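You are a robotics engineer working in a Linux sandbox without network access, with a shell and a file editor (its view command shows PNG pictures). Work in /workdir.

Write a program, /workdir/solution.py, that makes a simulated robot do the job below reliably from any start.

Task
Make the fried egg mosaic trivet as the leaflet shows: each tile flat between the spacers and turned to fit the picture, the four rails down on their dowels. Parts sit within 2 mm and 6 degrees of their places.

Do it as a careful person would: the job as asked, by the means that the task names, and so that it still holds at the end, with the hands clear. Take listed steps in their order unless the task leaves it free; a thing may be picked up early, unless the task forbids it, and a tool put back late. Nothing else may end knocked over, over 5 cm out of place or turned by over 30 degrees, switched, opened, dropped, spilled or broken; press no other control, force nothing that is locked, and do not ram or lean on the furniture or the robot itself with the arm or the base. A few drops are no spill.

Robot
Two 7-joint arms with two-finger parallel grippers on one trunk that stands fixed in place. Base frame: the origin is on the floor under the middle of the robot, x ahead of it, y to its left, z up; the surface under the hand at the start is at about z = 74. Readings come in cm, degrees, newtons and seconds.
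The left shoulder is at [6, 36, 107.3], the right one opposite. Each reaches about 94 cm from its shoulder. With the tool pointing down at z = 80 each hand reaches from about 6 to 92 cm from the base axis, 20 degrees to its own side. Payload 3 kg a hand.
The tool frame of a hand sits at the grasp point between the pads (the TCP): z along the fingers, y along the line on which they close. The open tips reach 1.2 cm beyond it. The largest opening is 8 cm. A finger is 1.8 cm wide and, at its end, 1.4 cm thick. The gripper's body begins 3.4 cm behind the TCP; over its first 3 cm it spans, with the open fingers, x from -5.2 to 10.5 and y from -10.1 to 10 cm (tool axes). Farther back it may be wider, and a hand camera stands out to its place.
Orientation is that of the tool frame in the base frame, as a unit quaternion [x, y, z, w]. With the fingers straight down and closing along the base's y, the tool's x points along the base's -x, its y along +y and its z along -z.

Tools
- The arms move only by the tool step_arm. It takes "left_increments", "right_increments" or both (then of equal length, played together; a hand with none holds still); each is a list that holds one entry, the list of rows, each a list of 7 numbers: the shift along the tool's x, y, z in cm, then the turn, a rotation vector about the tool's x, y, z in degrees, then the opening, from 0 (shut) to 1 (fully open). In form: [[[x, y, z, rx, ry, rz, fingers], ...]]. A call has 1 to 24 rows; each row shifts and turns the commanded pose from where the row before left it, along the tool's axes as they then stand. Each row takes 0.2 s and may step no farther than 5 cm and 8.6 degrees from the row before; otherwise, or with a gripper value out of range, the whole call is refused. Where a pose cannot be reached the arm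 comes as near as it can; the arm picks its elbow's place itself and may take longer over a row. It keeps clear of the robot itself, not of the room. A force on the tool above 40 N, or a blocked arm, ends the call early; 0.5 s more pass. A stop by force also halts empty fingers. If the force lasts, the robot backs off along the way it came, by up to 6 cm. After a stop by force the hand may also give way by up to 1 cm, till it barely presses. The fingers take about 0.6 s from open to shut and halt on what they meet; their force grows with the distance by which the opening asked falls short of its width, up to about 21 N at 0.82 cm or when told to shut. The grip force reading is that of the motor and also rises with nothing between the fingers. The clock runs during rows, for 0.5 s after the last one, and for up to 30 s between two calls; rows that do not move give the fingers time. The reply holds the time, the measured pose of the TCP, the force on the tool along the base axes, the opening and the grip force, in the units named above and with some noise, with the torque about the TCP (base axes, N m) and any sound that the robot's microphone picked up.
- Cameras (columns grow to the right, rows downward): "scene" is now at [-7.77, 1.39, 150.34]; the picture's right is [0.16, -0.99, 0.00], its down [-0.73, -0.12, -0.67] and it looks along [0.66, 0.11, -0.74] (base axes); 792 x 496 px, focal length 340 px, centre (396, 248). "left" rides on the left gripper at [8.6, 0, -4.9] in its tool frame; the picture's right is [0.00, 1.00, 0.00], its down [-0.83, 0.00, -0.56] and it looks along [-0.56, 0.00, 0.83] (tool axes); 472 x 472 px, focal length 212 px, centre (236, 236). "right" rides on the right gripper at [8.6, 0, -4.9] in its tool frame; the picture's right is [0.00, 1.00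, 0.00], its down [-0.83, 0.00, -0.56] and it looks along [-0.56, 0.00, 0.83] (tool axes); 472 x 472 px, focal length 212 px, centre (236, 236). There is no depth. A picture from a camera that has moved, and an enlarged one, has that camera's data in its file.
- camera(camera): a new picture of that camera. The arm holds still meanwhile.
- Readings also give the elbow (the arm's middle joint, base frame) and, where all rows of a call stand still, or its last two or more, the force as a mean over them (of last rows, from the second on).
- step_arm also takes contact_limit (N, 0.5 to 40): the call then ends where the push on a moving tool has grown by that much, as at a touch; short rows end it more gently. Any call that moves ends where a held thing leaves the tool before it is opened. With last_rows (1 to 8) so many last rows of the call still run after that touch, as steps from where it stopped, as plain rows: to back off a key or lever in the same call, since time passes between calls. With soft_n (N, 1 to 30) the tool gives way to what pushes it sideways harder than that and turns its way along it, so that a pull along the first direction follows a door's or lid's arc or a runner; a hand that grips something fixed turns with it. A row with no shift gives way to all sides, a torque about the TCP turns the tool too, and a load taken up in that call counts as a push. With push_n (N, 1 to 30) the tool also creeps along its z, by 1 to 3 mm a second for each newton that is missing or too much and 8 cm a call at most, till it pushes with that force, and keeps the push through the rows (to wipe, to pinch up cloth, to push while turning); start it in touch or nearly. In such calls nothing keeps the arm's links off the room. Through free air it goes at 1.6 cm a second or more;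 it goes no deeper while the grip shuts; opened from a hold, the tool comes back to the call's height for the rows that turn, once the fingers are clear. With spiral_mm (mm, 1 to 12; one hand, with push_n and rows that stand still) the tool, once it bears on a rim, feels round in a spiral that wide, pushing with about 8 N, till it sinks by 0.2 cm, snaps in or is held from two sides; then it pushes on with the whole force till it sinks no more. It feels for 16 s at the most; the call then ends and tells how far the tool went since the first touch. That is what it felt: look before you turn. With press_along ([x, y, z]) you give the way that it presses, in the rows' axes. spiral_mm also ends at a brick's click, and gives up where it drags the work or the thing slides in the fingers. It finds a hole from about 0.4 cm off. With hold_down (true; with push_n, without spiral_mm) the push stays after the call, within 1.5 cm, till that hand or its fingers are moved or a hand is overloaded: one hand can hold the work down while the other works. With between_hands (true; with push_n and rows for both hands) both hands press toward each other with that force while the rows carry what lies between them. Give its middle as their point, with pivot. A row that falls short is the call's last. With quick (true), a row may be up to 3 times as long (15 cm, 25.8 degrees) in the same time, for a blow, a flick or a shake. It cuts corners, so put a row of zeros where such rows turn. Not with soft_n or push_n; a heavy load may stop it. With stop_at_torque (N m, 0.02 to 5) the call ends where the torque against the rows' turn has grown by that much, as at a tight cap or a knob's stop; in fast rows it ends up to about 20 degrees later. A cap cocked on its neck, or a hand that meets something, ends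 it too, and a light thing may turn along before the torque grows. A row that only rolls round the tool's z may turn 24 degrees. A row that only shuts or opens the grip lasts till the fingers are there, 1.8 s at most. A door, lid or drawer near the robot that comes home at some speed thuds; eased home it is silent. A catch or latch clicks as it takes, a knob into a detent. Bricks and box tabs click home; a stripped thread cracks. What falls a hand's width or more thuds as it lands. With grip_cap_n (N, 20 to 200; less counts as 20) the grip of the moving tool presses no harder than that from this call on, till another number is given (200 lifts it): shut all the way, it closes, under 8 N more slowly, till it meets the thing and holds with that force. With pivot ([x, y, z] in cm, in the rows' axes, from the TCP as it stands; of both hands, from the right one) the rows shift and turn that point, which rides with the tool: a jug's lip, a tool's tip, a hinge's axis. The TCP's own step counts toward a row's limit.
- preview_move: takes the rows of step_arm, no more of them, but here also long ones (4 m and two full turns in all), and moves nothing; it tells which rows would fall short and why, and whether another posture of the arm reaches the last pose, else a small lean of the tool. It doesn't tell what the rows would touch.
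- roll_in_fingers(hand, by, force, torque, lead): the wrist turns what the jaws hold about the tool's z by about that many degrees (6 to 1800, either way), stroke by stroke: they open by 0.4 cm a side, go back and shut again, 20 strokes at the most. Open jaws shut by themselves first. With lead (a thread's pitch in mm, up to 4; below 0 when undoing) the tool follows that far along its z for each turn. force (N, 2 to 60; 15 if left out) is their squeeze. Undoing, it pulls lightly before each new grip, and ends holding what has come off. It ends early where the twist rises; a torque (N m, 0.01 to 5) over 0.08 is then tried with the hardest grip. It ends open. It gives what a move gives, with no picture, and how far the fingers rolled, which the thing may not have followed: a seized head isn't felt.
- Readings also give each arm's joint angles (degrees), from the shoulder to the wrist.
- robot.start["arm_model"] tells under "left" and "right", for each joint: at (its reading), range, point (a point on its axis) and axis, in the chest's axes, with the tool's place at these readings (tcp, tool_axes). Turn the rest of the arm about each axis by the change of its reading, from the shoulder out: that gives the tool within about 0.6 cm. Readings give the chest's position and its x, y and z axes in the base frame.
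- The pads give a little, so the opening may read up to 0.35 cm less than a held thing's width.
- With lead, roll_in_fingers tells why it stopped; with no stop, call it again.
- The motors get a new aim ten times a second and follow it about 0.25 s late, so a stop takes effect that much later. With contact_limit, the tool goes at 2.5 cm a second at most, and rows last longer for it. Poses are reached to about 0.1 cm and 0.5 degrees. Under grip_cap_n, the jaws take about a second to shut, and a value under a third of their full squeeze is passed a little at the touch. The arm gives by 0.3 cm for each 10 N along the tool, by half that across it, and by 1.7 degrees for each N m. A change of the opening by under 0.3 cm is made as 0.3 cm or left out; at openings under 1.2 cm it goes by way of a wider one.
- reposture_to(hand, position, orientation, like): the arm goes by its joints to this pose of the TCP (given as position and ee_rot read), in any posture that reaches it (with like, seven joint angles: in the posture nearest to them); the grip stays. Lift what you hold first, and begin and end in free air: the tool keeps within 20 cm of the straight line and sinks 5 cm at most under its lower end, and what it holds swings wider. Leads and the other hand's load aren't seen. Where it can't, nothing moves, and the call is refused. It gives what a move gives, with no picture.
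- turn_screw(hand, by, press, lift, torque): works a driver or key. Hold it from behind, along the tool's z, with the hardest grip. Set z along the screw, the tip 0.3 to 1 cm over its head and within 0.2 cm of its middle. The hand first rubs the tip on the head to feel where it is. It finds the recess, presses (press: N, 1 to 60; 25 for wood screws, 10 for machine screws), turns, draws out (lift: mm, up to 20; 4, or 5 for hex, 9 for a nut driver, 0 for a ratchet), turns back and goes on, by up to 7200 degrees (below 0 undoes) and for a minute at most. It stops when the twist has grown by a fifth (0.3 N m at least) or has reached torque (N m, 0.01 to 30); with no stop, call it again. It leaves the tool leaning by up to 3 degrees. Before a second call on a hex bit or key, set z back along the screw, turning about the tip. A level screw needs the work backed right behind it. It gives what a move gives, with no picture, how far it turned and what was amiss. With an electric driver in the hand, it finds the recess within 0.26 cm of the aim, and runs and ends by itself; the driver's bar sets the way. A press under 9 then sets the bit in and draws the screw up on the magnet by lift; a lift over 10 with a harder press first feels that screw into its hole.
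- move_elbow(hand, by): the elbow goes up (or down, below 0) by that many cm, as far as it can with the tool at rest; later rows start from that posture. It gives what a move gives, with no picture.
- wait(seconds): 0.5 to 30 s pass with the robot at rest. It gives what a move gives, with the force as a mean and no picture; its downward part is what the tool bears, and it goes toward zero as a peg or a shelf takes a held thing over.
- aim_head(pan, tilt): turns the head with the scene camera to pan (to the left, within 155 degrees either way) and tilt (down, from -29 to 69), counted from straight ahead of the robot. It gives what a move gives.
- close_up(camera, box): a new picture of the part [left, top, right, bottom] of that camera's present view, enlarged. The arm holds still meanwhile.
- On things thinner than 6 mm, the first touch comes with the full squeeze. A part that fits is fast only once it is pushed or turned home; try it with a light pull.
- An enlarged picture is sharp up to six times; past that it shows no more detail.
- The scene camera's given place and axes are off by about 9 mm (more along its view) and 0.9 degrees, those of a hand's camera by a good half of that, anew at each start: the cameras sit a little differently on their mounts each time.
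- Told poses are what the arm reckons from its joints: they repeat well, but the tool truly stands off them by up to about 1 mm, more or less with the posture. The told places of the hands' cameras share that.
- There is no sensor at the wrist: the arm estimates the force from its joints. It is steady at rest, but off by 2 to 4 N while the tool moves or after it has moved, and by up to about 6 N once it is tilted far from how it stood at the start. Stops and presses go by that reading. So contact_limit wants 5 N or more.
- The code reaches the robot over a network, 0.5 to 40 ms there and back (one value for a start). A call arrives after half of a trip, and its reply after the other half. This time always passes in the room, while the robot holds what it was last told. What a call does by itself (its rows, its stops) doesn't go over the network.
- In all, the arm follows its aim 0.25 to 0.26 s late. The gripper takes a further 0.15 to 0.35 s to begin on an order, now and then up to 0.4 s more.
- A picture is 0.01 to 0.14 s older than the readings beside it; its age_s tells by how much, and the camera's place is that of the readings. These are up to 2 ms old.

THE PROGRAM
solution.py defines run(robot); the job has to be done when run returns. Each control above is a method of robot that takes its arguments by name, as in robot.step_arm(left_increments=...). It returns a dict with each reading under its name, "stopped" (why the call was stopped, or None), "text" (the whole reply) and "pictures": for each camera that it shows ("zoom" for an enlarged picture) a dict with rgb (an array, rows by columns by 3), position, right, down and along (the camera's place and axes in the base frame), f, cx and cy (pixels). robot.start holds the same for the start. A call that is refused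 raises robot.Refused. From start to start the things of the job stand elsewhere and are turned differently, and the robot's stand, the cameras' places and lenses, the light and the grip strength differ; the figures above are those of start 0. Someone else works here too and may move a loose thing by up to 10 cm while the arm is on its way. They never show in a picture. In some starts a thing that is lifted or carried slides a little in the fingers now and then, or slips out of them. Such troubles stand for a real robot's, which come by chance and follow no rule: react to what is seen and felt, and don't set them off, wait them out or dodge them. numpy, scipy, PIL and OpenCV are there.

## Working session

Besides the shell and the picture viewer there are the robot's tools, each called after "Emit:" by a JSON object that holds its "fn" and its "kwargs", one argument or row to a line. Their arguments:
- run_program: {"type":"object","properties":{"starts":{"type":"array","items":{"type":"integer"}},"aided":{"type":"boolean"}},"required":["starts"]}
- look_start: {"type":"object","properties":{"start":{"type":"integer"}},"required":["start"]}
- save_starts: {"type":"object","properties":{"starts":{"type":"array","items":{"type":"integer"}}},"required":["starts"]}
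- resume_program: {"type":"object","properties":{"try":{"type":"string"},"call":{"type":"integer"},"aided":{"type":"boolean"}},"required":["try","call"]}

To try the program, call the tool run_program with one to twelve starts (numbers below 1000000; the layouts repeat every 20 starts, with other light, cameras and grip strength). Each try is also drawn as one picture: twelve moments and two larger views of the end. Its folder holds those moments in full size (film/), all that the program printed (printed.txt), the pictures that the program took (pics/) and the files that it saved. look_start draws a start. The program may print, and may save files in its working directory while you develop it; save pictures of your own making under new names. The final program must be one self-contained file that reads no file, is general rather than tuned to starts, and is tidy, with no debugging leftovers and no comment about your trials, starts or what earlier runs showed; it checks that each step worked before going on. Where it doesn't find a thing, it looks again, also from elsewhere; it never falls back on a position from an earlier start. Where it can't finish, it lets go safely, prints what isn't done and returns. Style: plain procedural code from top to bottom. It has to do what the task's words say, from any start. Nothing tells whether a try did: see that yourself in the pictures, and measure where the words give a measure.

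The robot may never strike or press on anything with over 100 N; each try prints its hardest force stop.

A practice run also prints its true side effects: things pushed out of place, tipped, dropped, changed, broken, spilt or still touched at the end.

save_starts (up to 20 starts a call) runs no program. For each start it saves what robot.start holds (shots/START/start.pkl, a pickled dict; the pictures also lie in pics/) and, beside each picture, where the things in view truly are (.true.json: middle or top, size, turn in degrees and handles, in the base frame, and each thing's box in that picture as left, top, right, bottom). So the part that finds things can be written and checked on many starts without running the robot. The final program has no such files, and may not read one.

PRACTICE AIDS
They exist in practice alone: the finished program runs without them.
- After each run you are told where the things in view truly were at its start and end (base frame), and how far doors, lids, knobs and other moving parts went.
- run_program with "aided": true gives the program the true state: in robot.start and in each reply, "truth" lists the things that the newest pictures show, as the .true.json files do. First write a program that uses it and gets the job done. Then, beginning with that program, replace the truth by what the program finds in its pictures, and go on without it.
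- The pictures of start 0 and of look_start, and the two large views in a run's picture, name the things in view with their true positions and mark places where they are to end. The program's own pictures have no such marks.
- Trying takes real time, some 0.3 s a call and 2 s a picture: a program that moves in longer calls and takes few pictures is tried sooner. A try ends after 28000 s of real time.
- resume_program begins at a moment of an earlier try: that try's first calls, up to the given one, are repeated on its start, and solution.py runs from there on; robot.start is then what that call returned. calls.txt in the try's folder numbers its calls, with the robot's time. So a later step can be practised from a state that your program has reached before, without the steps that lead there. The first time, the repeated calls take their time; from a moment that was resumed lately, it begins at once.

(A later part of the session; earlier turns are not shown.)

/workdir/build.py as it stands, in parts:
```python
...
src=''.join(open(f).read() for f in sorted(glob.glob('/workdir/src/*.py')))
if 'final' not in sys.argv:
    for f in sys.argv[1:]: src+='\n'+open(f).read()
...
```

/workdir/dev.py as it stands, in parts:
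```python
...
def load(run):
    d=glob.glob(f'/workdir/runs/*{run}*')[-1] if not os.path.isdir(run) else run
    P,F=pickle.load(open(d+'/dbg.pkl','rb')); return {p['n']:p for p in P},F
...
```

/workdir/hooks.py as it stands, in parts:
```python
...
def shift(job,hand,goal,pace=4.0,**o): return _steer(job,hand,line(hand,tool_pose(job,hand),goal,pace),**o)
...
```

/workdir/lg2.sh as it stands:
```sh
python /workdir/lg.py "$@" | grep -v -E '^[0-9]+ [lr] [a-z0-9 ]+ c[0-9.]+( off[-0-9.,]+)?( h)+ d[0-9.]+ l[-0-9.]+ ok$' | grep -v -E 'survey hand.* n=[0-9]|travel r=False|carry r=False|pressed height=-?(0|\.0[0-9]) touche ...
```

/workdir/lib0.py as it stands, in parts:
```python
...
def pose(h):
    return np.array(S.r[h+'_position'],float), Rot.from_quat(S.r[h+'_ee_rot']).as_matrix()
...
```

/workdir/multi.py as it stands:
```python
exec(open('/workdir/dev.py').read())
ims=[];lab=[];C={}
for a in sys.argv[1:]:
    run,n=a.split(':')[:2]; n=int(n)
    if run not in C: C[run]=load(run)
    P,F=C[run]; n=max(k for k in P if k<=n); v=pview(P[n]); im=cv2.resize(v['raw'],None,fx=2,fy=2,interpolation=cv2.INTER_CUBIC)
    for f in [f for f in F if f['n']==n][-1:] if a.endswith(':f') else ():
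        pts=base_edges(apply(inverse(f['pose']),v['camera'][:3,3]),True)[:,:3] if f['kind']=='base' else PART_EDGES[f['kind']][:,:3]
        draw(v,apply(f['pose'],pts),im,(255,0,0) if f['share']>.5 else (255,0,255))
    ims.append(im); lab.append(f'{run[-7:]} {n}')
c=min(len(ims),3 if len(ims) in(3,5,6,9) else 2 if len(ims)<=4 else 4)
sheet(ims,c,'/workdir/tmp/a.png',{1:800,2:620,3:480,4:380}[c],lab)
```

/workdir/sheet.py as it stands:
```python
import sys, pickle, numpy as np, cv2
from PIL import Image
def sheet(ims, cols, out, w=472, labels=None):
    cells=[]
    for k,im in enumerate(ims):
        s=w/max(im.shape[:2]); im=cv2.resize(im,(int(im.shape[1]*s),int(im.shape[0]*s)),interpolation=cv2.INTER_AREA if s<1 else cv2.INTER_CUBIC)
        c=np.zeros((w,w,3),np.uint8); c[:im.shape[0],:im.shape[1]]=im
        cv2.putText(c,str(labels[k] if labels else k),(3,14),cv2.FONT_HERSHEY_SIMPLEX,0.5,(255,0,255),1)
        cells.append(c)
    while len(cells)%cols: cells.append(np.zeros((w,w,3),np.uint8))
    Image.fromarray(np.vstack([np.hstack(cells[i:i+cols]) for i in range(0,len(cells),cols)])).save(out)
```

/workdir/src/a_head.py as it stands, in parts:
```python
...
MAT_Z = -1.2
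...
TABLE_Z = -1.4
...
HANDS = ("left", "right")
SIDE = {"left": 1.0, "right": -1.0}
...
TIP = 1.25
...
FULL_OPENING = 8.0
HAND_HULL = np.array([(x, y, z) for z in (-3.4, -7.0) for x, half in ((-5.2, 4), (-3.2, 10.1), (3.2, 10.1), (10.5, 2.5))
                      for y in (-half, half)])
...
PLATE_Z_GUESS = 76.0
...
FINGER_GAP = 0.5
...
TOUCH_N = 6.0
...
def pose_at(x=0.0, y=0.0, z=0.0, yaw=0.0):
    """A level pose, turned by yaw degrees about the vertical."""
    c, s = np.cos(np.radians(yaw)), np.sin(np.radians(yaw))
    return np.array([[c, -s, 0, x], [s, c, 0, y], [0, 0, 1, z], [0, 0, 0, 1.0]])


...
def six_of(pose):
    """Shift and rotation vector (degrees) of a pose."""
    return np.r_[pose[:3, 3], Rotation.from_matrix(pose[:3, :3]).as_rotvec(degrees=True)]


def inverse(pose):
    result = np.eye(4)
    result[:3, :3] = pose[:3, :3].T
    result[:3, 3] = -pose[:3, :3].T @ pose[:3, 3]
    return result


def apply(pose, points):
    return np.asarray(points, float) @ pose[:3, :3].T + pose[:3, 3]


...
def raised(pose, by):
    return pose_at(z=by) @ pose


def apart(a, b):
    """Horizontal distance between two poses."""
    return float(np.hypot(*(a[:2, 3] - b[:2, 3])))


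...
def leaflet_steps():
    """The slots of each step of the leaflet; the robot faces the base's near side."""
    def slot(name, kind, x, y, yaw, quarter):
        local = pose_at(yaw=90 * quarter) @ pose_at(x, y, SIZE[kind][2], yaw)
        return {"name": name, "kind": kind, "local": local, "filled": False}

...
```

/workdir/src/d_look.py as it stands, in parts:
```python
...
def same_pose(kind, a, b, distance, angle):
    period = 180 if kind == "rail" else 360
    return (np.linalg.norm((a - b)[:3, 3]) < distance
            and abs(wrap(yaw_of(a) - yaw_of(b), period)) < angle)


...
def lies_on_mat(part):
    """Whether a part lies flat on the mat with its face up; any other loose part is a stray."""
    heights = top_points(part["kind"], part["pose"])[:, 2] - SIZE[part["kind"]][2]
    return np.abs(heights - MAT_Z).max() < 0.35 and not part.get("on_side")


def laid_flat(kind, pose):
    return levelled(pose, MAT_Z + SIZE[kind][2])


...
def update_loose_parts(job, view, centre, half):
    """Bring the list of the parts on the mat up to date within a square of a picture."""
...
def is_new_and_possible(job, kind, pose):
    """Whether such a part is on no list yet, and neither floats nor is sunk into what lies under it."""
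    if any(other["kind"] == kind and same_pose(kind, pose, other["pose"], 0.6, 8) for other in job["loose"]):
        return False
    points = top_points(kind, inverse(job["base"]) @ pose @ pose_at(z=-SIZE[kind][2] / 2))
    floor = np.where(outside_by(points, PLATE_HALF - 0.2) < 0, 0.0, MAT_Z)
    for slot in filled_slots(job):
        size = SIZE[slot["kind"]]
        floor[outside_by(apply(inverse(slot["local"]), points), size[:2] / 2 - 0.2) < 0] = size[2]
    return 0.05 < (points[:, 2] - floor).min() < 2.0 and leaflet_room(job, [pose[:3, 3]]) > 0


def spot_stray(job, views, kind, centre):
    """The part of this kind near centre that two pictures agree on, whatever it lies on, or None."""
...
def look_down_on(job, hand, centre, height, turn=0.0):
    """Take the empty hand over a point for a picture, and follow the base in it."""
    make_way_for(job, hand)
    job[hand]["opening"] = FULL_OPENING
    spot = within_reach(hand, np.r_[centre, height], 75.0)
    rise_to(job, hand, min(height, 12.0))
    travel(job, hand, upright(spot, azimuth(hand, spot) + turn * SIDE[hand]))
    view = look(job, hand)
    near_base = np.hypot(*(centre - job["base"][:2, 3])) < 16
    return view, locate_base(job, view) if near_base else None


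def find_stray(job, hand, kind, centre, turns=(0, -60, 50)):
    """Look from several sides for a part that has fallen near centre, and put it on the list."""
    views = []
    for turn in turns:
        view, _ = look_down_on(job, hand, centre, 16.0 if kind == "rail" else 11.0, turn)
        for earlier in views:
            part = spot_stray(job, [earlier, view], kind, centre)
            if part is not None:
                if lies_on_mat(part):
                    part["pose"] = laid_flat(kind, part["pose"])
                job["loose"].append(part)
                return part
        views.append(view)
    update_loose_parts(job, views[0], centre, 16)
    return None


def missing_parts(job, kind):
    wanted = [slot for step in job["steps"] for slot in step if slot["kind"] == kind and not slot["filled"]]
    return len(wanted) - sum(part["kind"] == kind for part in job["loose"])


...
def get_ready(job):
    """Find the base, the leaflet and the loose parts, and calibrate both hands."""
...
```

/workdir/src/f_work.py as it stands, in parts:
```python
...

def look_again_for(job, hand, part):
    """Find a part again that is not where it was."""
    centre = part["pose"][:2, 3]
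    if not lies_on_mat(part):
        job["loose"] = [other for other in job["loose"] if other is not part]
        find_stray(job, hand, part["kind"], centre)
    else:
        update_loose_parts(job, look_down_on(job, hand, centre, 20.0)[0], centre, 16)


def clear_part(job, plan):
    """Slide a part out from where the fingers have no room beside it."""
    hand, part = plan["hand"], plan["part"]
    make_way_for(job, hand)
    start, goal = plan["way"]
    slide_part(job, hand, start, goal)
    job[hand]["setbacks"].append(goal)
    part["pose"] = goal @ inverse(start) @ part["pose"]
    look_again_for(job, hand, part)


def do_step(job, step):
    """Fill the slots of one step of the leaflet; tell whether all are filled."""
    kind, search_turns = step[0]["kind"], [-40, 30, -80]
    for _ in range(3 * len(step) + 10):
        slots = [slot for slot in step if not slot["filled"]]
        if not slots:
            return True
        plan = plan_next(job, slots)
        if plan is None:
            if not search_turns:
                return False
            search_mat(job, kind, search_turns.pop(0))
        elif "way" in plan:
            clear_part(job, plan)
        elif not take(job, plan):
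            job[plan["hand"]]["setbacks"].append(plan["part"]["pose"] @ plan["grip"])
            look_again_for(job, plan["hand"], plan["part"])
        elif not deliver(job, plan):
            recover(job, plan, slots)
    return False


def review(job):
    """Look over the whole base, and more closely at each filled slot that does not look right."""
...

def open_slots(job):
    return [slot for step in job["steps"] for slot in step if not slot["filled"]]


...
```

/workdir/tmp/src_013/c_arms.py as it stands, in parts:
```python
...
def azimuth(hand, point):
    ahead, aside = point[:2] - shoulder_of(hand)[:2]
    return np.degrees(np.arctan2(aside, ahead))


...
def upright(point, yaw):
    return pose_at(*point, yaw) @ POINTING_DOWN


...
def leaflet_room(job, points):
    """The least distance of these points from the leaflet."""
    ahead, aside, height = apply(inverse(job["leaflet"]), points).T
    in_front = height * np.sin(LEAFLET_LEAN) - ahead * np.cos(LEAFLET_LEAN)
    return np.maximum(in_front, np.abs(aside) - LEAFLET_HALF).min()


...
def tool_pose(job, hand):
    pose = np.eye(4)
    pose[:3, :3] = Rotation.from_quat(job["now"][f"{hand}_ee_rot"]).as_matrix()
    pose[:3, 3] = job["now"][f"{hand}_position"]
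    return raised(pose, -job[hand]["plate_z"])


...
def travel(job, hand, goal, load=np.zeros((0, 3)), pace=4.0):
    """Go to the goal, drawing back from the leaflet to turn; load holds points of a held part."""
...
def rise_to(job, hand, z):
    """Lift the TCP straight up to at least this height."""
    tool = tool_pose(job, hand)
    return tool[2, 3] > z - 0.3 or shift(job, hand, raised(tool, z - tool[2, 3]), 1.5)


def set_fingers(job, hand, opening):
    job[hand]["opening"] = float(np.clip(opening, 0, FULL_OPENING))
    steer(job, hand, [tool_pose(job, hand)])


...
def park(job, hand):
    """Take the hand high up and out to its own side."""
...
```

Emit:
{"fn": "run_program", "kwargs": {
  "starts": [3,6,7,14],
  "aided": true
}}

```text
start 3: the program ran to its end; ended at 739 s after 551 calls; force stops 0; side effects: none; picture: runs/018_start3/film.png
truly, at the start (base frame, cm): trivet base middle [61.1, -3.2, 75.9], turned -91.0 degrees; yolk tile middle [47.9, 20.0, 75.2], turned -91.0 degrees; edge tile middle [62.8, 12.3, 75.2], turned 176.0 degrees; edge tile middle [54.9, -18.6, 75.2], turned -95.0 degrees; corner tile middle [62.4, -18.7, 75.2], turned 3.0 degrees; frame rail middle [46.1, -3.0, 75.4], turned -91.0 degrees; yolk tile middle [55.4, 19.9, 75.2], turned -92.0 degrees; edge tile middle [69.8, -26.3, 75.2], turned -90.0 degrees; edge tile middle [62.9, 19.8, 75.2], turned 0.0 degrees; corner tile middle [62.3, -26.2, 75.2], turned 4.0 degrees; frame rail middle [74.3, -3.4, 75.4], turned -91.0 degrees; yolk tile middle [53.8, 14.1, 75.2], turned 75.0 degrees; edge tile middle [46.2, -24.8, 75.2], turned -160.0 degrees; edge tile middle [47.4, -18.5, 75.2], turned -7.0 degrees; corner tile middle [54.8, -26.1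, 75.2], turned -2.0 degrees; frame rail middle [59.6, 28.3, 75.4], turned -1.0 degrees
truly, at the end (base frame, cm): trivet base middle [61.1, -3.2, 75.9], turned -91.0 degrees; yolk tile middle [59.1, -5.2, 76.4], turned 179.0 degrees; edge tile middle [67.1, -1.2, 76.4], turned -90.0 degrees; edge tile middle [63.1, 2.7, 76.4], turned 0.0 degrees; corner tile middle [55.0, -9.2, 76.4], turned 180.0 degrees; frame rail middle [60.4, 5.8, 76.6], turned 179.0 degrees; yolk tile middle [63.1, -1.2, 76.4], turned 0.0 degrees; edge tile middle [63.0, -9.3, 76.4], turned 179.0 degrees; edge tile middle [59.1, -9.2, 76.4], turned 180.0 degrees; corner tile middle [67.0, -9.3, 76.4], turned -91.0 degrees; frame rail middle [70.1, -2.5, 76.6], turned -91.0 degrees; yolk tile middle [59.1, -1.2, 76.4], turned 90.0 degrees; edge tile middle [55.0, -5.2, 76.4], turned 89.0 degrees; edge tile middle [55.1, -1.2, 76.4], turned 89.0 degrees; corner tile middle [67.2, 2.7, 76.4], turned 0.0 degrees; frame rail middle [52.1, -3.9, 76.6], turned 89.0 degrees
The trivet is finished.

start 6: the program ran to its end; ended at 908 s after 665 calls; force stops 0; side effects: none; picture: runs/018_start6/film.png
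truly, at the start (base frame, cm): trivet base middle [57.9, 10.5, 75.9], turned -89.0 degrees; yolk tile middle [44.2, 33.4, 75.2], turned -90.0 degrees; edge tile middle [59.3, 26.1, 75.2], turned 178.0 degrees; edge tile middle [53.1, -3.2, 75.2], turned -70.0 degrees; corner tile middle [59.6, -4.9, 75.2], turned 4.0 degrees; frame rail middle [42.9, 10.4, 75.4], turned -89.0 degrees; yolk tile middle [51.7, 33.5, 75.2], turned -90.0 degrees; edge tile middle [67.2, -12.4, 75.2], turned -88.0 degrees; edge tile middle [60.7, 35.5, 75.2], turned 35.0 degrees; corner tile middle [59.7, -12.4, 75.2], turned 6.0 degrees; frame rail middle [71.1, 10.7, 75.4], turned -89.0 degrees; yolk tile middle [51.8, 26.0, 75.2], turned 86.0 degrees; edge tile middle [45.9, -12.6, 75.2], turned 73.0 degrees; edge tile middle [44.6, -5.1, 75.2], turned -5.0 degrees; corner tile middle [52.2, -12.5, 75.2], turned -1.0 degrees; frame rail middle [55.6, 42.0, 75.4], turned 1.0 degrees
truly, at the end (base frame, cm): trivet base middle [58.0, 10.6, 75.9], turned -90.0 degrees; yolk tile middle [60.0, 8.6, 76.4], turned -89.0 degrees; edge tile middle [64.0, 12.6, 76.4], turned -89.0 degrees; edge tile middle [52.0, 12.5, 76.4], turned 91.0 degrees; corner tile middle [52.0, 16.5, 76.4], turned 91.0 degrees; frame rail middle [57.1, 19.6, 76.6], turned -180.0 degrees; yolk tile middle [56.0, 12.5, 76.4], turned 90.0 degrees; edge tile middle [56.1, 4.5, 76.4], turned 180.0 degrees; edge tile middle [52.0, 8.5, 76.4], turned 91.0 degrees; corner tile middle [63.9, 16.6, 76.4], turned 0.0 degrees; frame rail middle [67.0, 11.4, 76.6], turned 91.0 degrees; yolk tile middle [59.9, 12.6, 76.4], turned 0.0 degrees; edge tile middle [60.1, 4.6, 76.4], turned -179.0 degrees; edge tile middle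 [59.9, 16.6, 76.4], turned 0.0 degrees; corner tile middle [52.0, 4.5, 76.4], turned -179.0 degrees; frame rail middle [49.0, 9.7, 76.6], turned -89.0 degrees
The trivet is finished.

start 7: the program ran to its end; ended at 680 s after 515 calls; force stops 0; side effects: none; picture: runs/018_start7/film.png
truly, at the start (base frame, cm): trivet base middle [58.9, 14.3, 75.9], turned -91.0 degrees; yolk tile middle [46.6, 37.1, 75.2], turned 57.0 degrees; edge tile middle [60.7, 29.7, 75.2], turned 176.0 degrees; edge tile middle [52.7, -1.2, 75.2], turned -95.0 degrees; corner tile middle [60.2, -1.3, 75.2], turned 3.0 degrees; frame rail middle [43.9, 14.5, 75.4], turned -91.0 degrees; yolk tile middle [53.3, 37.3, 75.2], turned -92.0 degrees; edge tile middle [67.6, -8.9, 75.2], turned -90.0 degrees; edge tile middle [60.8, 37.2, 75.2], turned 0.0 degrees; corner tile middle [61.5, -10.0, 75.2], turned 55.0 degrees; frame rail middle [72.1, 14.1, 75.4], turned -91.0 degrees; yolk tile middle [53.2, 29.8, 75.2], turned 85.0 degrees; edge tile middle [45.1, -8.5, 75.2], turned 177.0 degrees; edge tile middle [45.3, -1.9, 75.2], turned 92.0 degrees; corner tile middle [52.6, -8.7, 75.2], turned -2.0 degrees; frame rail middle [57.4, 45.8, 75.4], turned -1.0 degrees
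truly, at the end (base frame, cm): trivet base middle [59.0, 14.3, 75.9], turned -91.0 degrees; yolk tile middle [61.0, 12.3, 76.4], turned -91.0 degrees; edge tile middle [65.0, 16.2, 76.4], turned -91.0 degrees; edge tile middle [61.1, 20.2, 76.4], turned -1.0 degrees; corner tile middle [53.1, 20.4, 76.4], turned 88.0 degrees; frame rail middle [68.0, 15.0, 76.6], turned -91.0 degrees; yolk tile middle [56.9, 12.3, 76.4], turned 178.0 degrees; edge tile middle [56.8, 8.3, 76.4], turned 179.0 degrees; edge tile middle [53.0, 16.3, 76.4], turned 89.0 degrees; corner tile middle [65.1, 20.1, 76.4], turned 0.0 degrees; frame rail middle [58.3, 23.3, 76.6], turned 179.0 degrees; yolk tile middle [60.9, 16.2, 76.4], turned -1.0 degrees; edge tile middle [60.9, 8.2, 76.4], turned 179.0 degrees; edge tile middle [52.9, 12.4, 76.4], turned 89.0 degrees; corner tile middle [64.9, 8.2, 76.4], turned -91.0 degrees; frame rail middle [59.7, 5.3, 76.6], turned 179.0 degrees
The trivet is finished.

start 14: the program ran to its end; ended at 970 s after 725 calls; force stops 0; side effects: none; picture: runs/018_start14/film.png
truly, at the start (base frame, cm): trivet base middle [66.8, 4.7, 75.9], turned -90.0 degrees; yolk tile middle [53.4, 27.8, 75.2], turned -91.0 degrees; edge tile middle [68.3, 20.2, 75.2], turned 177.0 degrees; edge tile middle [60.7, -10.7, 75.2], turned -94.0 degrees; corner tile middle [68.2, -10.8, 75.2], turned 3.0 degrees; frame rail middle [51.8, 4.8, 75.4], turned -90.0 degrees; yolk tile middle [59.3, 26.0, 75.2], turned 81.0 degrees; edge tile middle [75.6, -18.3, 75.2], turned -89.0 degrees; edge tile middle [68.4, 27.7, 75.2], turned 1.0 degrees; corner tile middle [66.7, -17.6, 75.2], turned 84.0 degrees; frame rail middle [80.0, 4.7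, 75.4], turned -90.0 degrees; yolk tile middle [60.8, 20.3, 75.2], turned 85.0 degrees; edge tile middle [53.1, -18.2, 75.2], turned 177.0 degrees; edge tile middle [53.2, -10.7, 75.2], turned -6.0 degrees; corner tile middle [60.6, -18.2, 75.2], turned -2.0 degrees; frame rail middle [64.9, 36.3, 75.4], turned 0.0 degrees
truly, at the end (base frame, cm): trivet base middle [66.8, 4.8, 75.9], turned -90.0 degrees; yolk tile middle [68.8, 2.8, 76.4], turned -90.0 degrees; edge tile middle [72.8, 6.7, 76.4], turned -90.0 degrees; edge tile middle [72.8, 2.8, 76.4], turned -91.0 degrees; corner tile middle [60.8, -1.2, 76.4], turned -179.0 degrees; frame rail middle [57.8, 4.1, 76.6], turned -91.0 degrees; yolk tile middle [64.8, 6.8, 76.4], turned 90.0 degrees; edge tile middle [60.8, 6.8, 76.4], turned 90.0 degrees; edge tile middle [64.8, 10.8, 76.4], turned 0.0 degrees; corner tile middle [72.8, -1.2, 76.4], turned -91.0 degrees; frame rail middle [75.8, 5.5, 76.6], turned -90.0 degrees; yolk tile middle [68.8, 6.8, 76.4], turned 0.0 degrees; edge tile middle [68.8, -1.2, 76.4], turned 180.0 degrees; edge tile middle [60.8, 2.8, 76.4], turned 90.0 degrees; corner tile middle [60.8, 10.8, 76.4], turned 90.0 degrees; frame rail middle [67.6, -4.2, 76.6], turned 180.0 degrees
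The trivet is finished.
```

```bash
cd /workdir; sh lg2.sh '018_*' | grep -v "plan_direct r=None" | cut -c1-175
```

```text
== 018_start14
    30 get_ready r=True leaflet=[89.55 -6.01 -1.40 0 0 -10] kinds=cccceeeeeeeerrrryyyy
31 l far left yolk c.42
    39 INJECT at=[-1.53 8.10]
    45 spot_stray centre=[65.29 12.85] r=[64.00 15.18 .72 -23.19 12.69 50.30] score=1.00 side=False truth=((y, (63.90, 15.00, 76.30), 48.00, 25))
    45 plan_relay r=None
    45 plan_rescue r=None
    45 plan_clearing r=(left, [64.00 15.18 .72 -23.19 12.69 50.30], [1.00 1.12], 5.80)
    49 slid z=.85 F=[-1.00 .50 7.40]
    55 spot_stray centre=[64.99 16.30] r=[64.85 16.43 .40 -15.69 7.53 51.41] score=.99 side=False truth=((y, (64.80, 16.30, 75.90), 51.00, 17))
93 l near left yolk c2.21
    101 INJECT at=[-4.87 11.61]
    107 spot_stray centre=[62.03 16.39] r=[60.66 21.16 -.28 -1.04 .06 84.27] score=.99 side=False truth=((y, (60.60, 21.20, 75.20), 84.00, 0))
108 l near left yolk c1.65
    116 INJECT at=[-2.06 2.06]
    122 spot_stray centre=[64.78 6.80] r=[63.81 10.77 1.11 6.07 5.56 86.43] score=1.00 side=False truth=((y, (63.70, 10.80, 76.70), 86.00, 7), (y, (68.80, 6.80, 76.40), 0, 0))
163 l far edge 1 c.47
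    171 INJECT at=[5.98 1.92]
    177 spot_stray centre=[72.81 6.60] r=[72.50 8.34 1.47 -6.92 6.71 -101.06] score=1.00 side=False truth=((e, (72.40, 8.40, 77.10), -101.00, 9))
197 l left edge 1 c.41
    205 INJECT at=[4.35 11.58]
    211 spot_stray centre=[71.22 16.31] r=[72.76 17.52 -.27 -.77 -.42 67.68] score=.96 side=False truth=()
212 l left edge 1 c.35
    214 sight_part r=None
    214 take r=False
236 l left edge 2 c1.97
    244 INJECT at=[-3.04 9.08]
    250 spot_stray centre=[63.87 13.76] r=[60.77 15.67 .96 -35.40 -1.06 -50.27] score=1.00 side=False truth=((e, (64.80, 10.80, 76.40), 0, 0))
    251 plan_relay hand=left to=[64.95 20.73 -.30 0 0 44.66] part=[60.77 15.67] grip=[0 -.43 .79 15.69 15.69 -89.00] cost=8.74
343 r near edge 2 c2.71
    351 INJECT at=[-2.00 -4.47]
    357 spot_stray centre=[64.85 .22] r=[66.79 -6.51 .40 20.05 -2.84 10.30] score=.98 side=False truth=((e, (66.70, -6.40, 76.00), 10, 21), (e, (68.80, -1.20, 76.40), 179.00, 
381 r right edge 2 c2.51
    383 sight_part r=None
    383 take r=False
413 r near left corner c3.41 off.70,0
    421 INJECT at=[-5.68 -3.15]
    427 spot_stray centre=[60.76 1.01] r=[59.86 -3.90 1.61 -9.42 -15.71 59.97] score=.95 side=False truth=((c, (59.90, -4.00, 77.20), 62.00, 17))
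447 r near right corner c3.23 off.70,0
    455 INJECT at=[-4.43 -8.52]
    461 spot_stray centre=[62.91 -4.24] r=[64.55 -5.77 .59 26.84 -28.17 87.40] score=.99 side=False truth=((c, (64.50, -5.50, 76.20), 90, 35))
    462 plan_relay hand=right to=[60.80 -11.23 -.30 0 0 44.71] part=[64.55 -5.77] grip=[-.27 0 .79 0 20 0] cost=10.85
    513 plan_relay hand=right to=[60.84 -11.16 -.30 0 0 -.31] part=[75.77 -9.87] grip=[0 0 .55 0 0 0] cost=4.80
529 l far left corner c4.18 off.70,0
    537 INJECT at=[.78 -5.00]
    543 spot_stray centre=[66.98 -.19] r=[64.98 -6.30 .33 26.13 .22 -1.07] score=.99 side=False truth=((c, (60.80, -1.20, 76.40), -179.00, 0), (c, (72.80, -1.30, 76.40), -91.0
544 l far left corner c12.54
    545 plan_relay hand=left to=[56.76 -11.24 -.30 0 0 -.29] part=[64.98 -6.30] grip=[0 0 .55 0 0 -90] cost=6.99
581 l near rail c1.95
    589 INJECT at=[-9.00 -.87]
    595 spot_stray centre=[57.82 3.92] r=[53.63 4.46 .06 .57 -.24 88.48] score=.97 side=False truth=((f, (53.60, 4.50, 75.40), -92.00, 0))
618 r right rail c2.29
    626 INJECT at=[.78 -9.92]
    632 spot_stray centre=[67.57 -5.17] r=[66.01 -10.17 .04 -1.78 -6.84 156.48] score=.86 side=False truth=()
633 r right rail c1.66
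    641 INJECT at=[.75 -8.99]
    647 spot_stray centre=[67.64 -4.26] r=[66.62 -8.09 .01 -2.02 -10.54 164.42] score=.77 side=False truth=()
650 l right rail c2.20 h d.61 l.98
    662 spiral left=.20
676 r left rail c5.18 off-3.00,0 h d.64 l.94
    688 spiral left=.18
 SLOT[.13 -.02 -.14 -.65 -.39 -.36] share=.90 face=1.00
699 l far rail c9.66 off4.50,0
    700 plan_relay hand=left to=[68.96 20.81 .10 0 0 -.26] part=[79.92 4.72] grip=[4.50 0 .15 0 0 180] cost=12.46
 h d.79 l1.11
    712 spiral left=.35
    725 end real=1191.75
== 018_start3
    30 get_ready r=True leaflet=[81.45 2.30 -1.40 0 0 7.00] kinds=cccceeeeeeeerrrryyyy
240 l right edge 2 c2.37
    247 STOP why=in row 4 (left hand): the held thing left the tool at=[62.98 19.86 79.55] F=[2.00 2.20 -.80] w=0
    253 spot_stray centre=[62.98 19.86] r=[63.09 19.81 -.33 -1.07 -.25 .04] score=1.00 side=False truth=((e, (63.00, 19.80, 75.20), 0, 0))
254 l right edge 2 c1.50
    262 INJECT at=[.22 11.55]
    268 spot_stray centre=[61.57 8.49] r=[62.01 10.90 -.33 -.67 -.16 -54.80] score=1.00 side=False truth=((e, (63.20, 2.80, 76.40), 0, 0), (e, (61.90, 10.90, 75.20), -55.00, 0
269 l right edge 2 c1.57
    277 INJECT at=[.21 10.38]
    283 spot_stray centre=[61.58 7.16] r=[61.90 9.52 -.26 -.34 -.12 -64.23] score=1.00 side=False truth=((e, (63.20, 2.80, 76.40), 0, 0), (e, (61.80, 9.50, 75.20), -64.00, 0))
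325 r near left corner c3.20 off.70,0 HELDheld=([.09 -.04 -.05 -.11 -2.14 .07], 1.00) base=([0 .02 0 -.35 .04 .20], .90) d.46 l.45 ok
382 r near rail c1.95
    390 INJECT at=[-8.99 -.78]
    396 spot_stray centre=[52.18 -3.74] r=[48.57 -3.46 .11 1.40 2.12 88.61] score=.90 side=False truth=((f, (48.50, -3.60, 75.40), -91.00, 180))
421 r right rail c2.03
    428 STOP why=in row 3 (right hand): the held thing left the tool at=[58.71 -34.56 79.70] F=[-3.40 1.10 -.90] w=0
    434 spot_stray centre=[58.71 -34.56] r=[58.63 -34.39 .09 5.18 .49 -1.43] score=.86 side=False truth=()
435 r right rail c1.51
    443 INJECT at=[-.07 -15.74]
    449 spot_stray centre=[60.98 -18.94] r=[60.65 -21.24 .60 -1.02 -8.49 105.90] score=.89 side=False truth=()
450 r right rail c1.57 h d.50 l.10 SLOT[.05 -.05 -.19 -.08 -.36 -.04] share=.91 face=1.00
474 r far rail c8.40 off-4.50,0
    475 plan_relay hand=right to=[62.94 -19.13 .10 0 0 -.82] part=[74.31 -3.31] grip=[0 .22 .59 -10 0 0] cost=8.37
 h d.70 l.32 SLOT[-.05 0 -.15 0 .20 -.12] share=.84 face=1.00
    495 plan_relay hand=right to=[54.94 -19.00 .10 0 0 -.91] part=[48.57 -3.46] grip=[0 .28 .72 -13.00 0 0] cost=9.84
509 r left rail c1.51
    517 INJECT at=[-4.70 -9.19]
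    523 spot_stray centre=[56.35 -12.22] r=[55.71 -15.34 .07 4.15 .23 -.79] score=.80 side=False truth=((f, (55.70, -15.40, 75.40), 179.00, 180))
524 r left rail c5.35 off-7.50,0 HELDheld=([-.31 .02 -.09 .39 2.30 .13], .94) base=([-.04 .04 0 .02 .09 -.02], .98) h d.85 l1.13
    538 spiral left=.83
    551 end real=947.97
== 018_start6
    30 get_ready r=True leaflet=[77.58 13.60 -1.40 0 0 -5.00] kinds=cccceeeeeeeerrrryyyy
49 l near left yolk c.66
    57 INJECT at=[3.23 12.17]
    63 spot_stray centre=[60.95 22.73] r=[62.51 24.27 .28 -16.04 6.36 -157.63] score=.98 side=False truth=()
122 l far edge 1 c.47
    130 INJECT at=[6.02 1.93]
    136 spot_stray centre=[63.85 12.59] r=[63.41 14.50 1.54 -7.61 6.35 -102.05] score=.98 side=False truth=((e, (63.40, 14.40, 77.10), -102.00, 9))
192 l left edge 2 c2.22
    200 INJECT at=[-5.15 -3.71]
    206 spot_stray centre=[52.77 6.82] r=[49.88 1.36 1.06 10.99 .37 -3.67] score=.98 side=False truth=((e, (49.90, 1.40, 76.60), -3.00, 12))
266 l right edge 2 c2.39
    274 INJECT at=[-2.20 -6.51]
    280 spot_stray centre=[55.77 4.16] r=[55.29 3.21 1.30 .47 .14 -158.48] score=.97 side=False truth=((e, (55.40, 3.20, 76.80), -158.00, 0), (e, (52.00, 8.60, 76.40), 91.00, 
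    281 plan_relay hand=left to=[51.98 -5.46 -.30 0 0 .30] part=[55.29 3.21] grip=[0 0 1.00 0 0 0] cost=8.85
314 l right edge 2 c4.77
    322 INJECT at=[-1.03 -7.44]
    328 spot_stray centre=[56.91 3.15] r=[67.00 -4.83 -.24 .23 -.25 -3.57] score=.63 side=False truth=((e, (59.20, .10, 76.10), -180, 31), (e, (60, 4.60, 76.40), -179.00, 0))
329 l right edge 2 c4.71
    331 sight_part r=None
    331 take r=False
335 l right edge 2 c5.74 off0,.70
    337 sight_part r=None
    337 take r=False
    340 plan_relay r=None
    340 plan_rescue r=None
    340 plan_clearing r=None
    346 search_mat kind=edge missing=0
    347 plan_relay hand=right to=[51.94 -5.41 -.30 0 0 90.25] part=[59.36 .12] grip=[0 .92 .69 -7.85 -7.85 -89.75] cost=10.80
    349 sight_part r=None
    349 take r=False
353 r right edge 2 c10.44 off0,.70
    356 plan_relay hand=left to=[51.94 -5.58 -.30 0 0 90.51] part=[59.29 0] grip=[0 .92 .69 -7.85 7.85 89.75] cost=11.12
    358 sight_part r=None
    358 take r=False
364 l right edge 2 c10.29 off0,.70
    365 plan_relay hand=left to=[52.00 -5.57 -.30 0 0 90.52] part=[59.41 .02] grip=[0 .92 .69 -7.85 7.85 89.75] cost=9.68
    367 sight_part r=None
    367 take r=False
371 l right edge 2 c9.72 off0,.70
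    372 plan_relay hand=left to=[51.96 -5.40 -.30 0 0 90.24] part=[59.37 -.12] grip=[0 .92 .69 -7.85 7.85 89.75] cost=9.10
    374 sight_part r=None
    374 take r=False
    377 plan_relay r=None
    377 plan_rescue r=None
    377 plan_clearing r=None
    383 search_mat kind=edge missing=0
    383 plan_relay r=None
    383 plan_rescue r=None
    383 plan_clearing r=(right, [59.50 .01 -.30 -.01 -.01 169.32], [.85 -1.24], 2.08)
    386 slid z=-.29 F=[-5.00 4.50 7.60]
430 r near right corner c3.35 off.70,0
    438 INJECT at=[2.16 -11.24]
    444 spot_stray centre=[59.99 -1.41] r=[61.34 -2.32 -.26 .74 .38 59.10] score=.99 side=False truth=()
445 r near right corner c2.89 off.70,0
    453 INJECT at=[-3.93 -11.43]
    459 spot_stray centre=[54.43 -1.50] r=[54.39 -1.67 .39 21.76 -13.82 124.94] score=.98 side=False truth=((c, (54.40, -1.40, 75.90), 127.00, 20))
462 l far left corner c7.01 off.70,0
    463 plan_relay hand=left to=[48.02 -5.58 -.30 0 0 45.46] part=[54.39 -1.67] grip=[0 0 .77 0 0 180] cost=9.32
 HELDheld=([.14 .08 .14 -6.31 7.94 .09], .89) base=([.07 .09 .15 .07 .07 -.07], .87) h d.55 l.88 ok
508 l far right corner c13.10 off-.70,0
    509 plan_relay hand=right to=[52.04 -5.58 -.30 0 0 .47] part=[61.34 -2.32] grip=[-.70 0 .55 0 0 0] cost=6.22
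    593 plan_relay hand=left to=[59.99 -5.45 .10 0 0 .58] part=[71.01 10.58] grip=[0 .28 .72 0 20.38 178.84] cost=11.77
607 l far rail c1.51 h d.80 l1.19
    620 spiral left=.32
    628 plan_relay r=None
    628 plan_rescue r=None
    628 plan_clearing r=None
    639 search_mat kind=rail missing=0
640 l left rail c1.67 h d.84 l1.18
    652 spiral left=.36
    665 end real=1125.70
== 018_start7
    30 get_ready r=True leaflet=[79.67 11.17 -1.40 0 0 -2.00] kinds=cccceeeeeeeerrrryyyy
85 l far right yolk c2.31
    93 INJECT at=[-1.04 3.22]
    99 spot_stray centre=[57.92 17.60] r=[56.26 20.40 1.50 -5.83 -2.49 -44.46] score=.91 side=False truth=((y, (56.30, 20.20, 77.10), -44.00, 7), (y, (56.90, 12.30, 76.40), 17
140 l left edge 1 c.40
    148 INJECT at=[-.08 7.30]
    154 spot_stray centre=[58.90 21.72] r=[61.30 24.06 .89 -10.65 2.85 34.95] score=.99 side=False truth=()
269 r right edge 2 c2.70
    277 INJECT at=[.66 -10.26]
    283 spot_stray centre=[59.47 4.18] r=[60.82 1.62 .32 -4.72 -19.21 -145.72] score=.93 side=False truth=((e, (60.90, 1.60, 75.90), -148.00, 16), (e, (60.90, 8.20, 76.40), 17
384 l near rail c1.95
    386 sight_part r=None
    386 take r=False
390 l near rail c1.71
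    398 INJECT at=[-10.29 -2.30]
    404 spot_stray centre=[48.59 12.26] r=[45.82 9.32 .07 -.54 -1.15 90.83] score=1.00 side=False truth=((f, (45.80, 9.20, 75.40), -89.00, 0))
407 r near rail c2.32 h d.65 l.25 SLOT[0 -.06 -.16 .05 -.13 .08] share=.93 face=1.00
429 l right rail c1.99 h d.72 l1.21
    441 spiral left=.25
 SLOT[-.02 -.05 -.11 -1.35 .25 .01] share=.94 face=1.00
453 l far rail c3.32
    461 INJECT at=[-4.15 -2.84]
    467 spot_stray centre=[54.76 11.64] r=[52.45 10.67 2.45 -2.10 -.03 90.02] score=.95 side=False truth=((f, (52.40, 10.50, 77.80), -90, 2))
489 l left rail c7.76
    490 plan_relay hand=left to=[61.23 30.38 .10 0 0 179.17] part=[72.05 14.28] grip=[0 .13 .42 0 9.42 179.75] cost=9.61
 h d.60 l1.15
    502 spiral left=.15
 SLOT[.03 -.02 .16 .64 -1.07 0] share=.95 face=1.00
    515 end real=863.85
```

```bash
cd /workdir && python multi.py 018_start6:326 018_start6:328 018_start14:214 018_start14:383 018_start7:386 018_start6:349; python - <<'EOF'
exec(open('/workdir/dev.py').read())
P,F=load('runs/018_start6')
for f in F:
    if f['n'] in (326,328) and f['kind']=='edge' and np.hypot(*(f['guess'][:2,3]-(59.3,0.1)))<2.5: print(f['n'],six_of(f['guess']).round(1),six_of(f['pose']).round(1),round(f['share'],2))
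for r,n,c in (('018_start14',214,(72.76,17.52)),('018_start14',383,None),('018_start7',386,None)):
    P,F=load('runs/'+r); p=P[n]; print(r,n,p['tool'][:2,3].round(1),[(t['name'][0],t['centre'],t['yaw']) for t in p['truth'] if np.hypot(*(np.array(t['centre'][:2])-p['tool'][:2,3]))<8])
    print([ (six_of(f['pose']).round(1)[[0,1,5]],round(f['share'],2)) for f in F if f['n']==n and np.hypot(*(f['guess'][:2,3]-p['tool'][:2,3]))<2])
EOF
```

```text
326 [ 59.1   0.1   0.6   0.    0.  176. ] [ 58.4   1.    2.    9.2 -34.9 171.1] 0.68
326 [ 58.4   1.    2.    9.2 -34.9 171.1] [ 58.3   1.1   2.2   9.7 -35.8 170.8] 0.68
326 [ 58.5   0.5   1.4   0.    0.  176. ] [ 58.4   1.    2.1   9.5 -35.3 171. ] 0.69
326 [ 58.4   1.    2.1   9.5 -35.3 171. ] [ 58.3   1.1   2.2   9.8 -35.7 170.8] 0.68
326 [ 58.3   0.9   1.9   0.    0.  176. ] [ 58.3   1.1   2.2   9.7 -35.6 170.8] 0.69
326 [ 58.3   1.1   2.2   9.7 -35.6 170.8] [ 58.3   1.1   2.2   9.9 -36.  170.6] 0.69
326 [60.5  2.2  0.3 -4.1 -4.2  2.1] [ 60.6   2.2   0.5 -23.2  -7.2   1.2] 0.61
328 [ 59.1   0.1   0.6   0.    0.  176. ] [ 59.1   0.4   1.    1.1 -14.6 179.3] 0.66
328 [ 59.1   0.4   1.    1.1 -14.6 179.3] [  59.1    0.7    1.     0.5   29.1 -177.5] 0.68
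328 [  59.1    0.7    1.4   -0.    -0.  -176. ] [ 59.1   0.4   1.   -0.  -13.5 179.5] 0.67
328 [ 59.1   0.4   1.   -0.  -13.5 179.5] [ 59.1   0.4   1.    0.9 -15.4 179.3] 0.66
328 [  59.1    1.1    1.9   -0.    -0.  -176. ] [ 59.1   0.4   1.1   0.2 -13.6 179.5] 0.68
328 [ 59.1   0.4   1.1   0.2 -13.6 179.5] [ 59.1   0.4   1.    1.  -15.3 179.3] 0.66
328 [ 58.3   1.1   2.2   9.9 -36.  170.6] [ 59.2   0.2   0.4   0.7 -26.6 178. ] 0.62
328 [ 59.2   0.2   0.4   0.7 -26.6 178. ] [  59.2    0.2    0.4    0.    26.4 -177.8] 0.61
328 [  59.2    0.2    0.4    0.    26.4 -177.8] [  59.2    0.2    0.4    0.2   26.4 -177.8] 0.61
328 [  59.2    0.2    0.4    0.2   26.4 -177.8] [  59.2    0.2    0.4    0.2   26.4 -177.8] 0.61
328 [  59.1    0.7    1.     0.5   29.1 -177.5] [  59.2    0.2    0.4    0.2   26.5 -177.8] 0.61
328 [  59.2    0.2    0.4    0.2   26.5 -177.8] [  59.2    0.2    0.4    0.2   26.4 -177.8] 0.61
328 [  59.2    0.2    0.4    0.2   26.4 -177.8] [  59.1    0.2    0.4    0.1   26.4 -177.8] 0.61
328 [  59.1    0.2    0.4    0.1   26.4 -177.8] [  59.2    0.2    0.4    0.2   26.5 -177.7] 0.61
018_start14 214 [68.4 27.7] [('e', [71.7, 22.6, 75.2], 4.0)]
[(array([68.4, 28.1, -0.8]), np.float64(0.09))]
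018_start14 383 [ 66.9 -17.6] [('c', [68.2, -10.8, 75.2], 3.0), ('c', [66.7, -17.6, 75.2], 84.0), ('c', [60.6, -18.2, 75.2], -2.0)]
[(array([ 66.9, -17.5,  -5.7]), np.float64(0.8)), (array([ 66.9, -17.5,  -5.6]), np.float64(0.8)), (array([ 66.9, -17.5,  84. ]), np.float64(0.99))]
018_start7 386 [43.9 14.7] [('f', [44.5, 8.5, 75.4], -91.0)]
[(array([43.6, 14.7, 88.7]), np.float64(0.09))]
```

View /workdir/tmp/a.png

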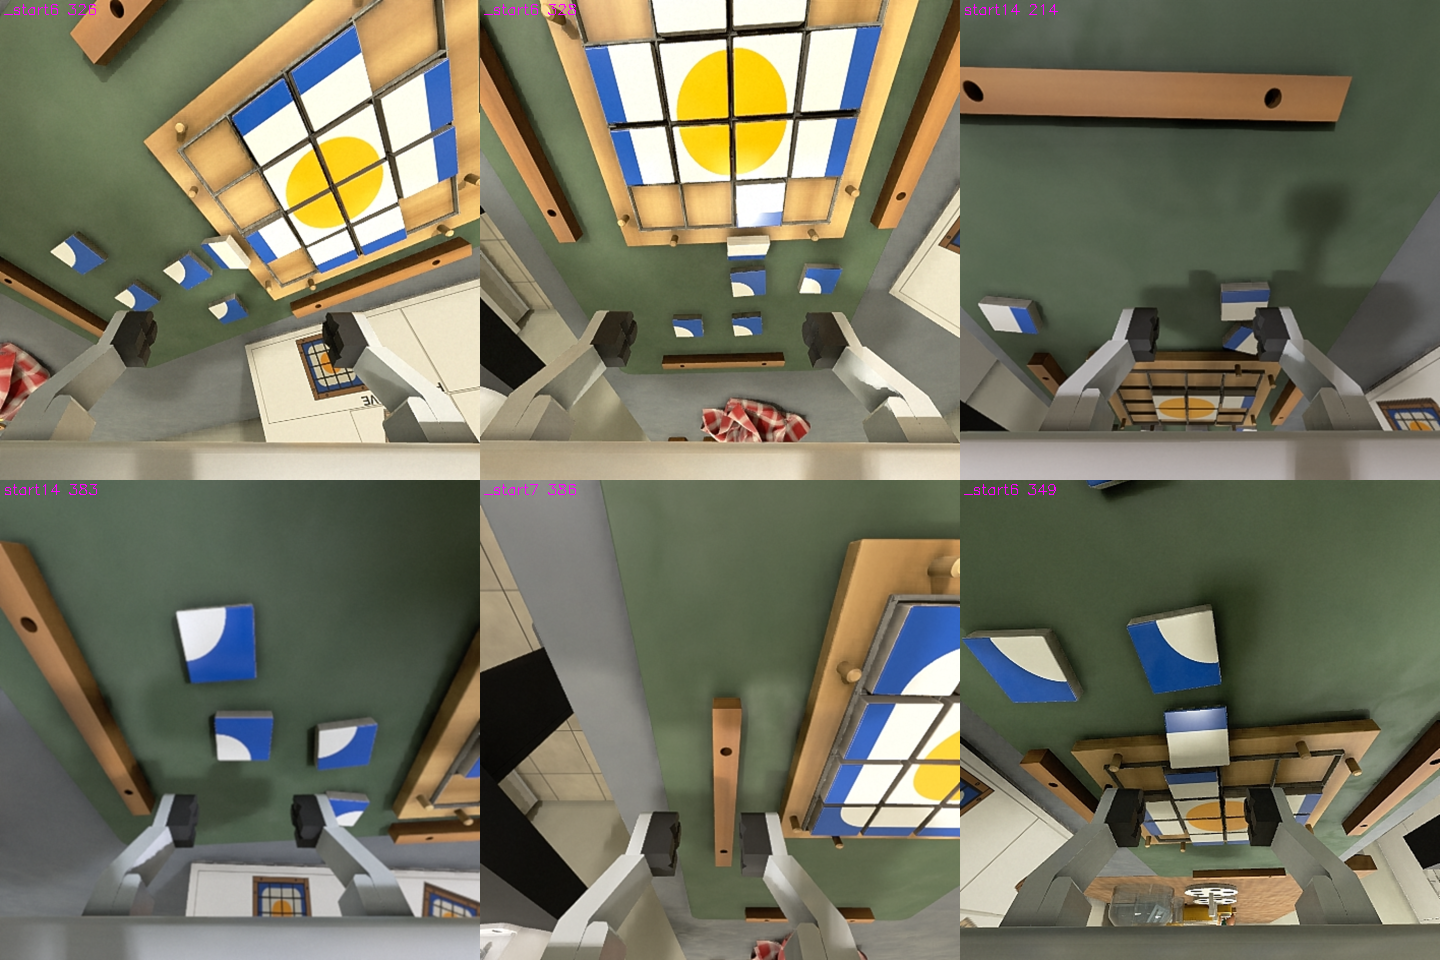

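```bash
cd /workdir && python - <<'EOF'
def sub(path, old, new, count=1):
    s=open(path).read()
    assert old in s, (path, old[:60])
    open(path,'w').write(s.replace(old,new,count))
s=open('src/d_look.py').read()
a=s.index('def find_stray'); b=s.index('def missing_parts')
s=s[:a]+'''def find_stray(job, hand, kind, centre, turns=(0, -60, 50, -130)):
    """Look from several sides for a part that may lie anyhow near centre, and put it on the list."""
    views, found = [], []
    for turn in turns:
        view, _ = look_down_on(job, hand, centre, 16.0 if kind == "rail" else 11.0, turn)
        found += filter(None, [spot_stray(job, [earlier, view], kind, centre) for earlier in views])
        views.append(view)
        if any(part["score"] > 0.8 for part in found):
            break
    if not found:
        update_loose_parts(job, views[0], centre, 16)
        return None
    part = max(found, key=lambda part: part["score"])
    if lies_on_mat(part):
        part["pose"] = laid_flat(kind, part["pose"])
    job["loose"].append(part)
    return part


'''+s[b:]
open('src/d_look.py','w').write(s)
sub('src/d_look.py','''    if any(other["kind"] == kind and same_pose(kind, pose, other["pose"], 0.6, 8) for other in job["loose"]):
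        return False
''','''    if any(np.linalg.norm((pose - other["pose"])[:3, 3]) < 0.7 for other in job["loose"]):
        return False
''')
sub('src/d_look.py','''    rise_to(job, hand, min(height, 12.0))
    travel(job, hand, upright(spot, azimuth(hand, spot) + turn * SIDE[hand]))
''','''    tool = upright(spot, azimuth(hand, spot) + turn * SIDE[hand])
    too_near = max(0.0, 2.0 - leaflet_room(job, apply(tool, HAND_HULL)))
    rise_to(job, hand, min(height, 12.0))
    travel(job, hand, pose_at(-1.2 * too_near) @ tool)
''')
s=open('src/f_work.py').read()
a=s.index('def look_again_for'); b=s.index('def clear_part')
s=s[:a]+'''def look_again_for(job, hand, kind, pose):
    """Strike the part at this pose off the list and find out afresh how it lies."""
    job["loose"] = [part for part in job["loose"] if part["kind"] != kind or apart(part["pose"], pose) > 1.4]
    if missing_parts(job, kind) > 0:
        find_stray(job, hand, kind, pose[:2, 3])


'''+s[b:]
s=s.replace('''    part["pose"] = goal @ inverse(start) @ part["pose"]
    look_again_for(job, hand, part)
''','''    part["pose"] = goal
    look_again_for(job, hand, part["kind"], goal)
''')
s=s.replace('''look_again_for(job, plan["hand"], plan["part"])''','''look_again_for(job, plan["hand"], kind, plan["part"]["pose"])''')
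a=s.index('def open_slots')
s=s[:a]+'''def build_trivet(job):
    """Do the leaflet's steps in their order, going back to one that has come undone."""
    for _ in range(2 * len(job["steps"])):
        unfinished = [step for step in job["steps"] if not all(slot["filled"] for slot in step)]
        if not unfinished or not do_step(job, unfinished[0]):
            return
        review(job)


def clear_hand(job, hand):
    """Lower whatever the hand still holds until it rests, let it go, and take the hand away."""
    tool, width = tool_pose(job, hand), job["now"][f"{hand}_width"]
    if job[hand]["opening"] == 0 and width > 0.5:
        shift(job, hand, raised(tool, MAT_Z + TIP - tool[2, 3]), 0.2, contact_limit=TOUCH_N)
        set_fingers(job, hand, width + 2 * FINGER_GAP)
    park(job, hand)


def run(robot):
    job = {"robot": robot, "now": robot.start, "steps": leaflet_steps(), "loose": [],
           "leaflet": pose_at(110, 0, TABLE_Z)}
    for hand in HANDS:
        job[hand] = {"plate_z": PLATE_Z_GUESS, "mount": np.eye(4), "tint": (1.0, 1.0, 1.0),
                     "opening": FULL_OPENING, "setbacks": []}
    try:
        if get_ready(job):
            build_trivet(job)
        else:
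            print("The trivet's base could not be made out.")
    except robot.Refused as refusal:
        print(f"The robot refused a call: {refusal}")
    for hand in HANDS:
        clear_hand(job, hand)
    missing = [slot["name"] for step in job["steps"] for slot in step if not slot["filled"]]
    print(f"Not in place: {', '.join(missing)}." if missing else "The trivet is finished.")
'''
open('src/f_work.py','w').write(s)
sub('build.py',"if 'final' not in sys.argv:","import re\nif 'final' in sys.argv: src=re.sub(r'(?m)^ *note\\(.*\\n','',src)\nelse:")
EOF
echo 0 > inject.txt; python build.py
```

```text
1856 lines
```

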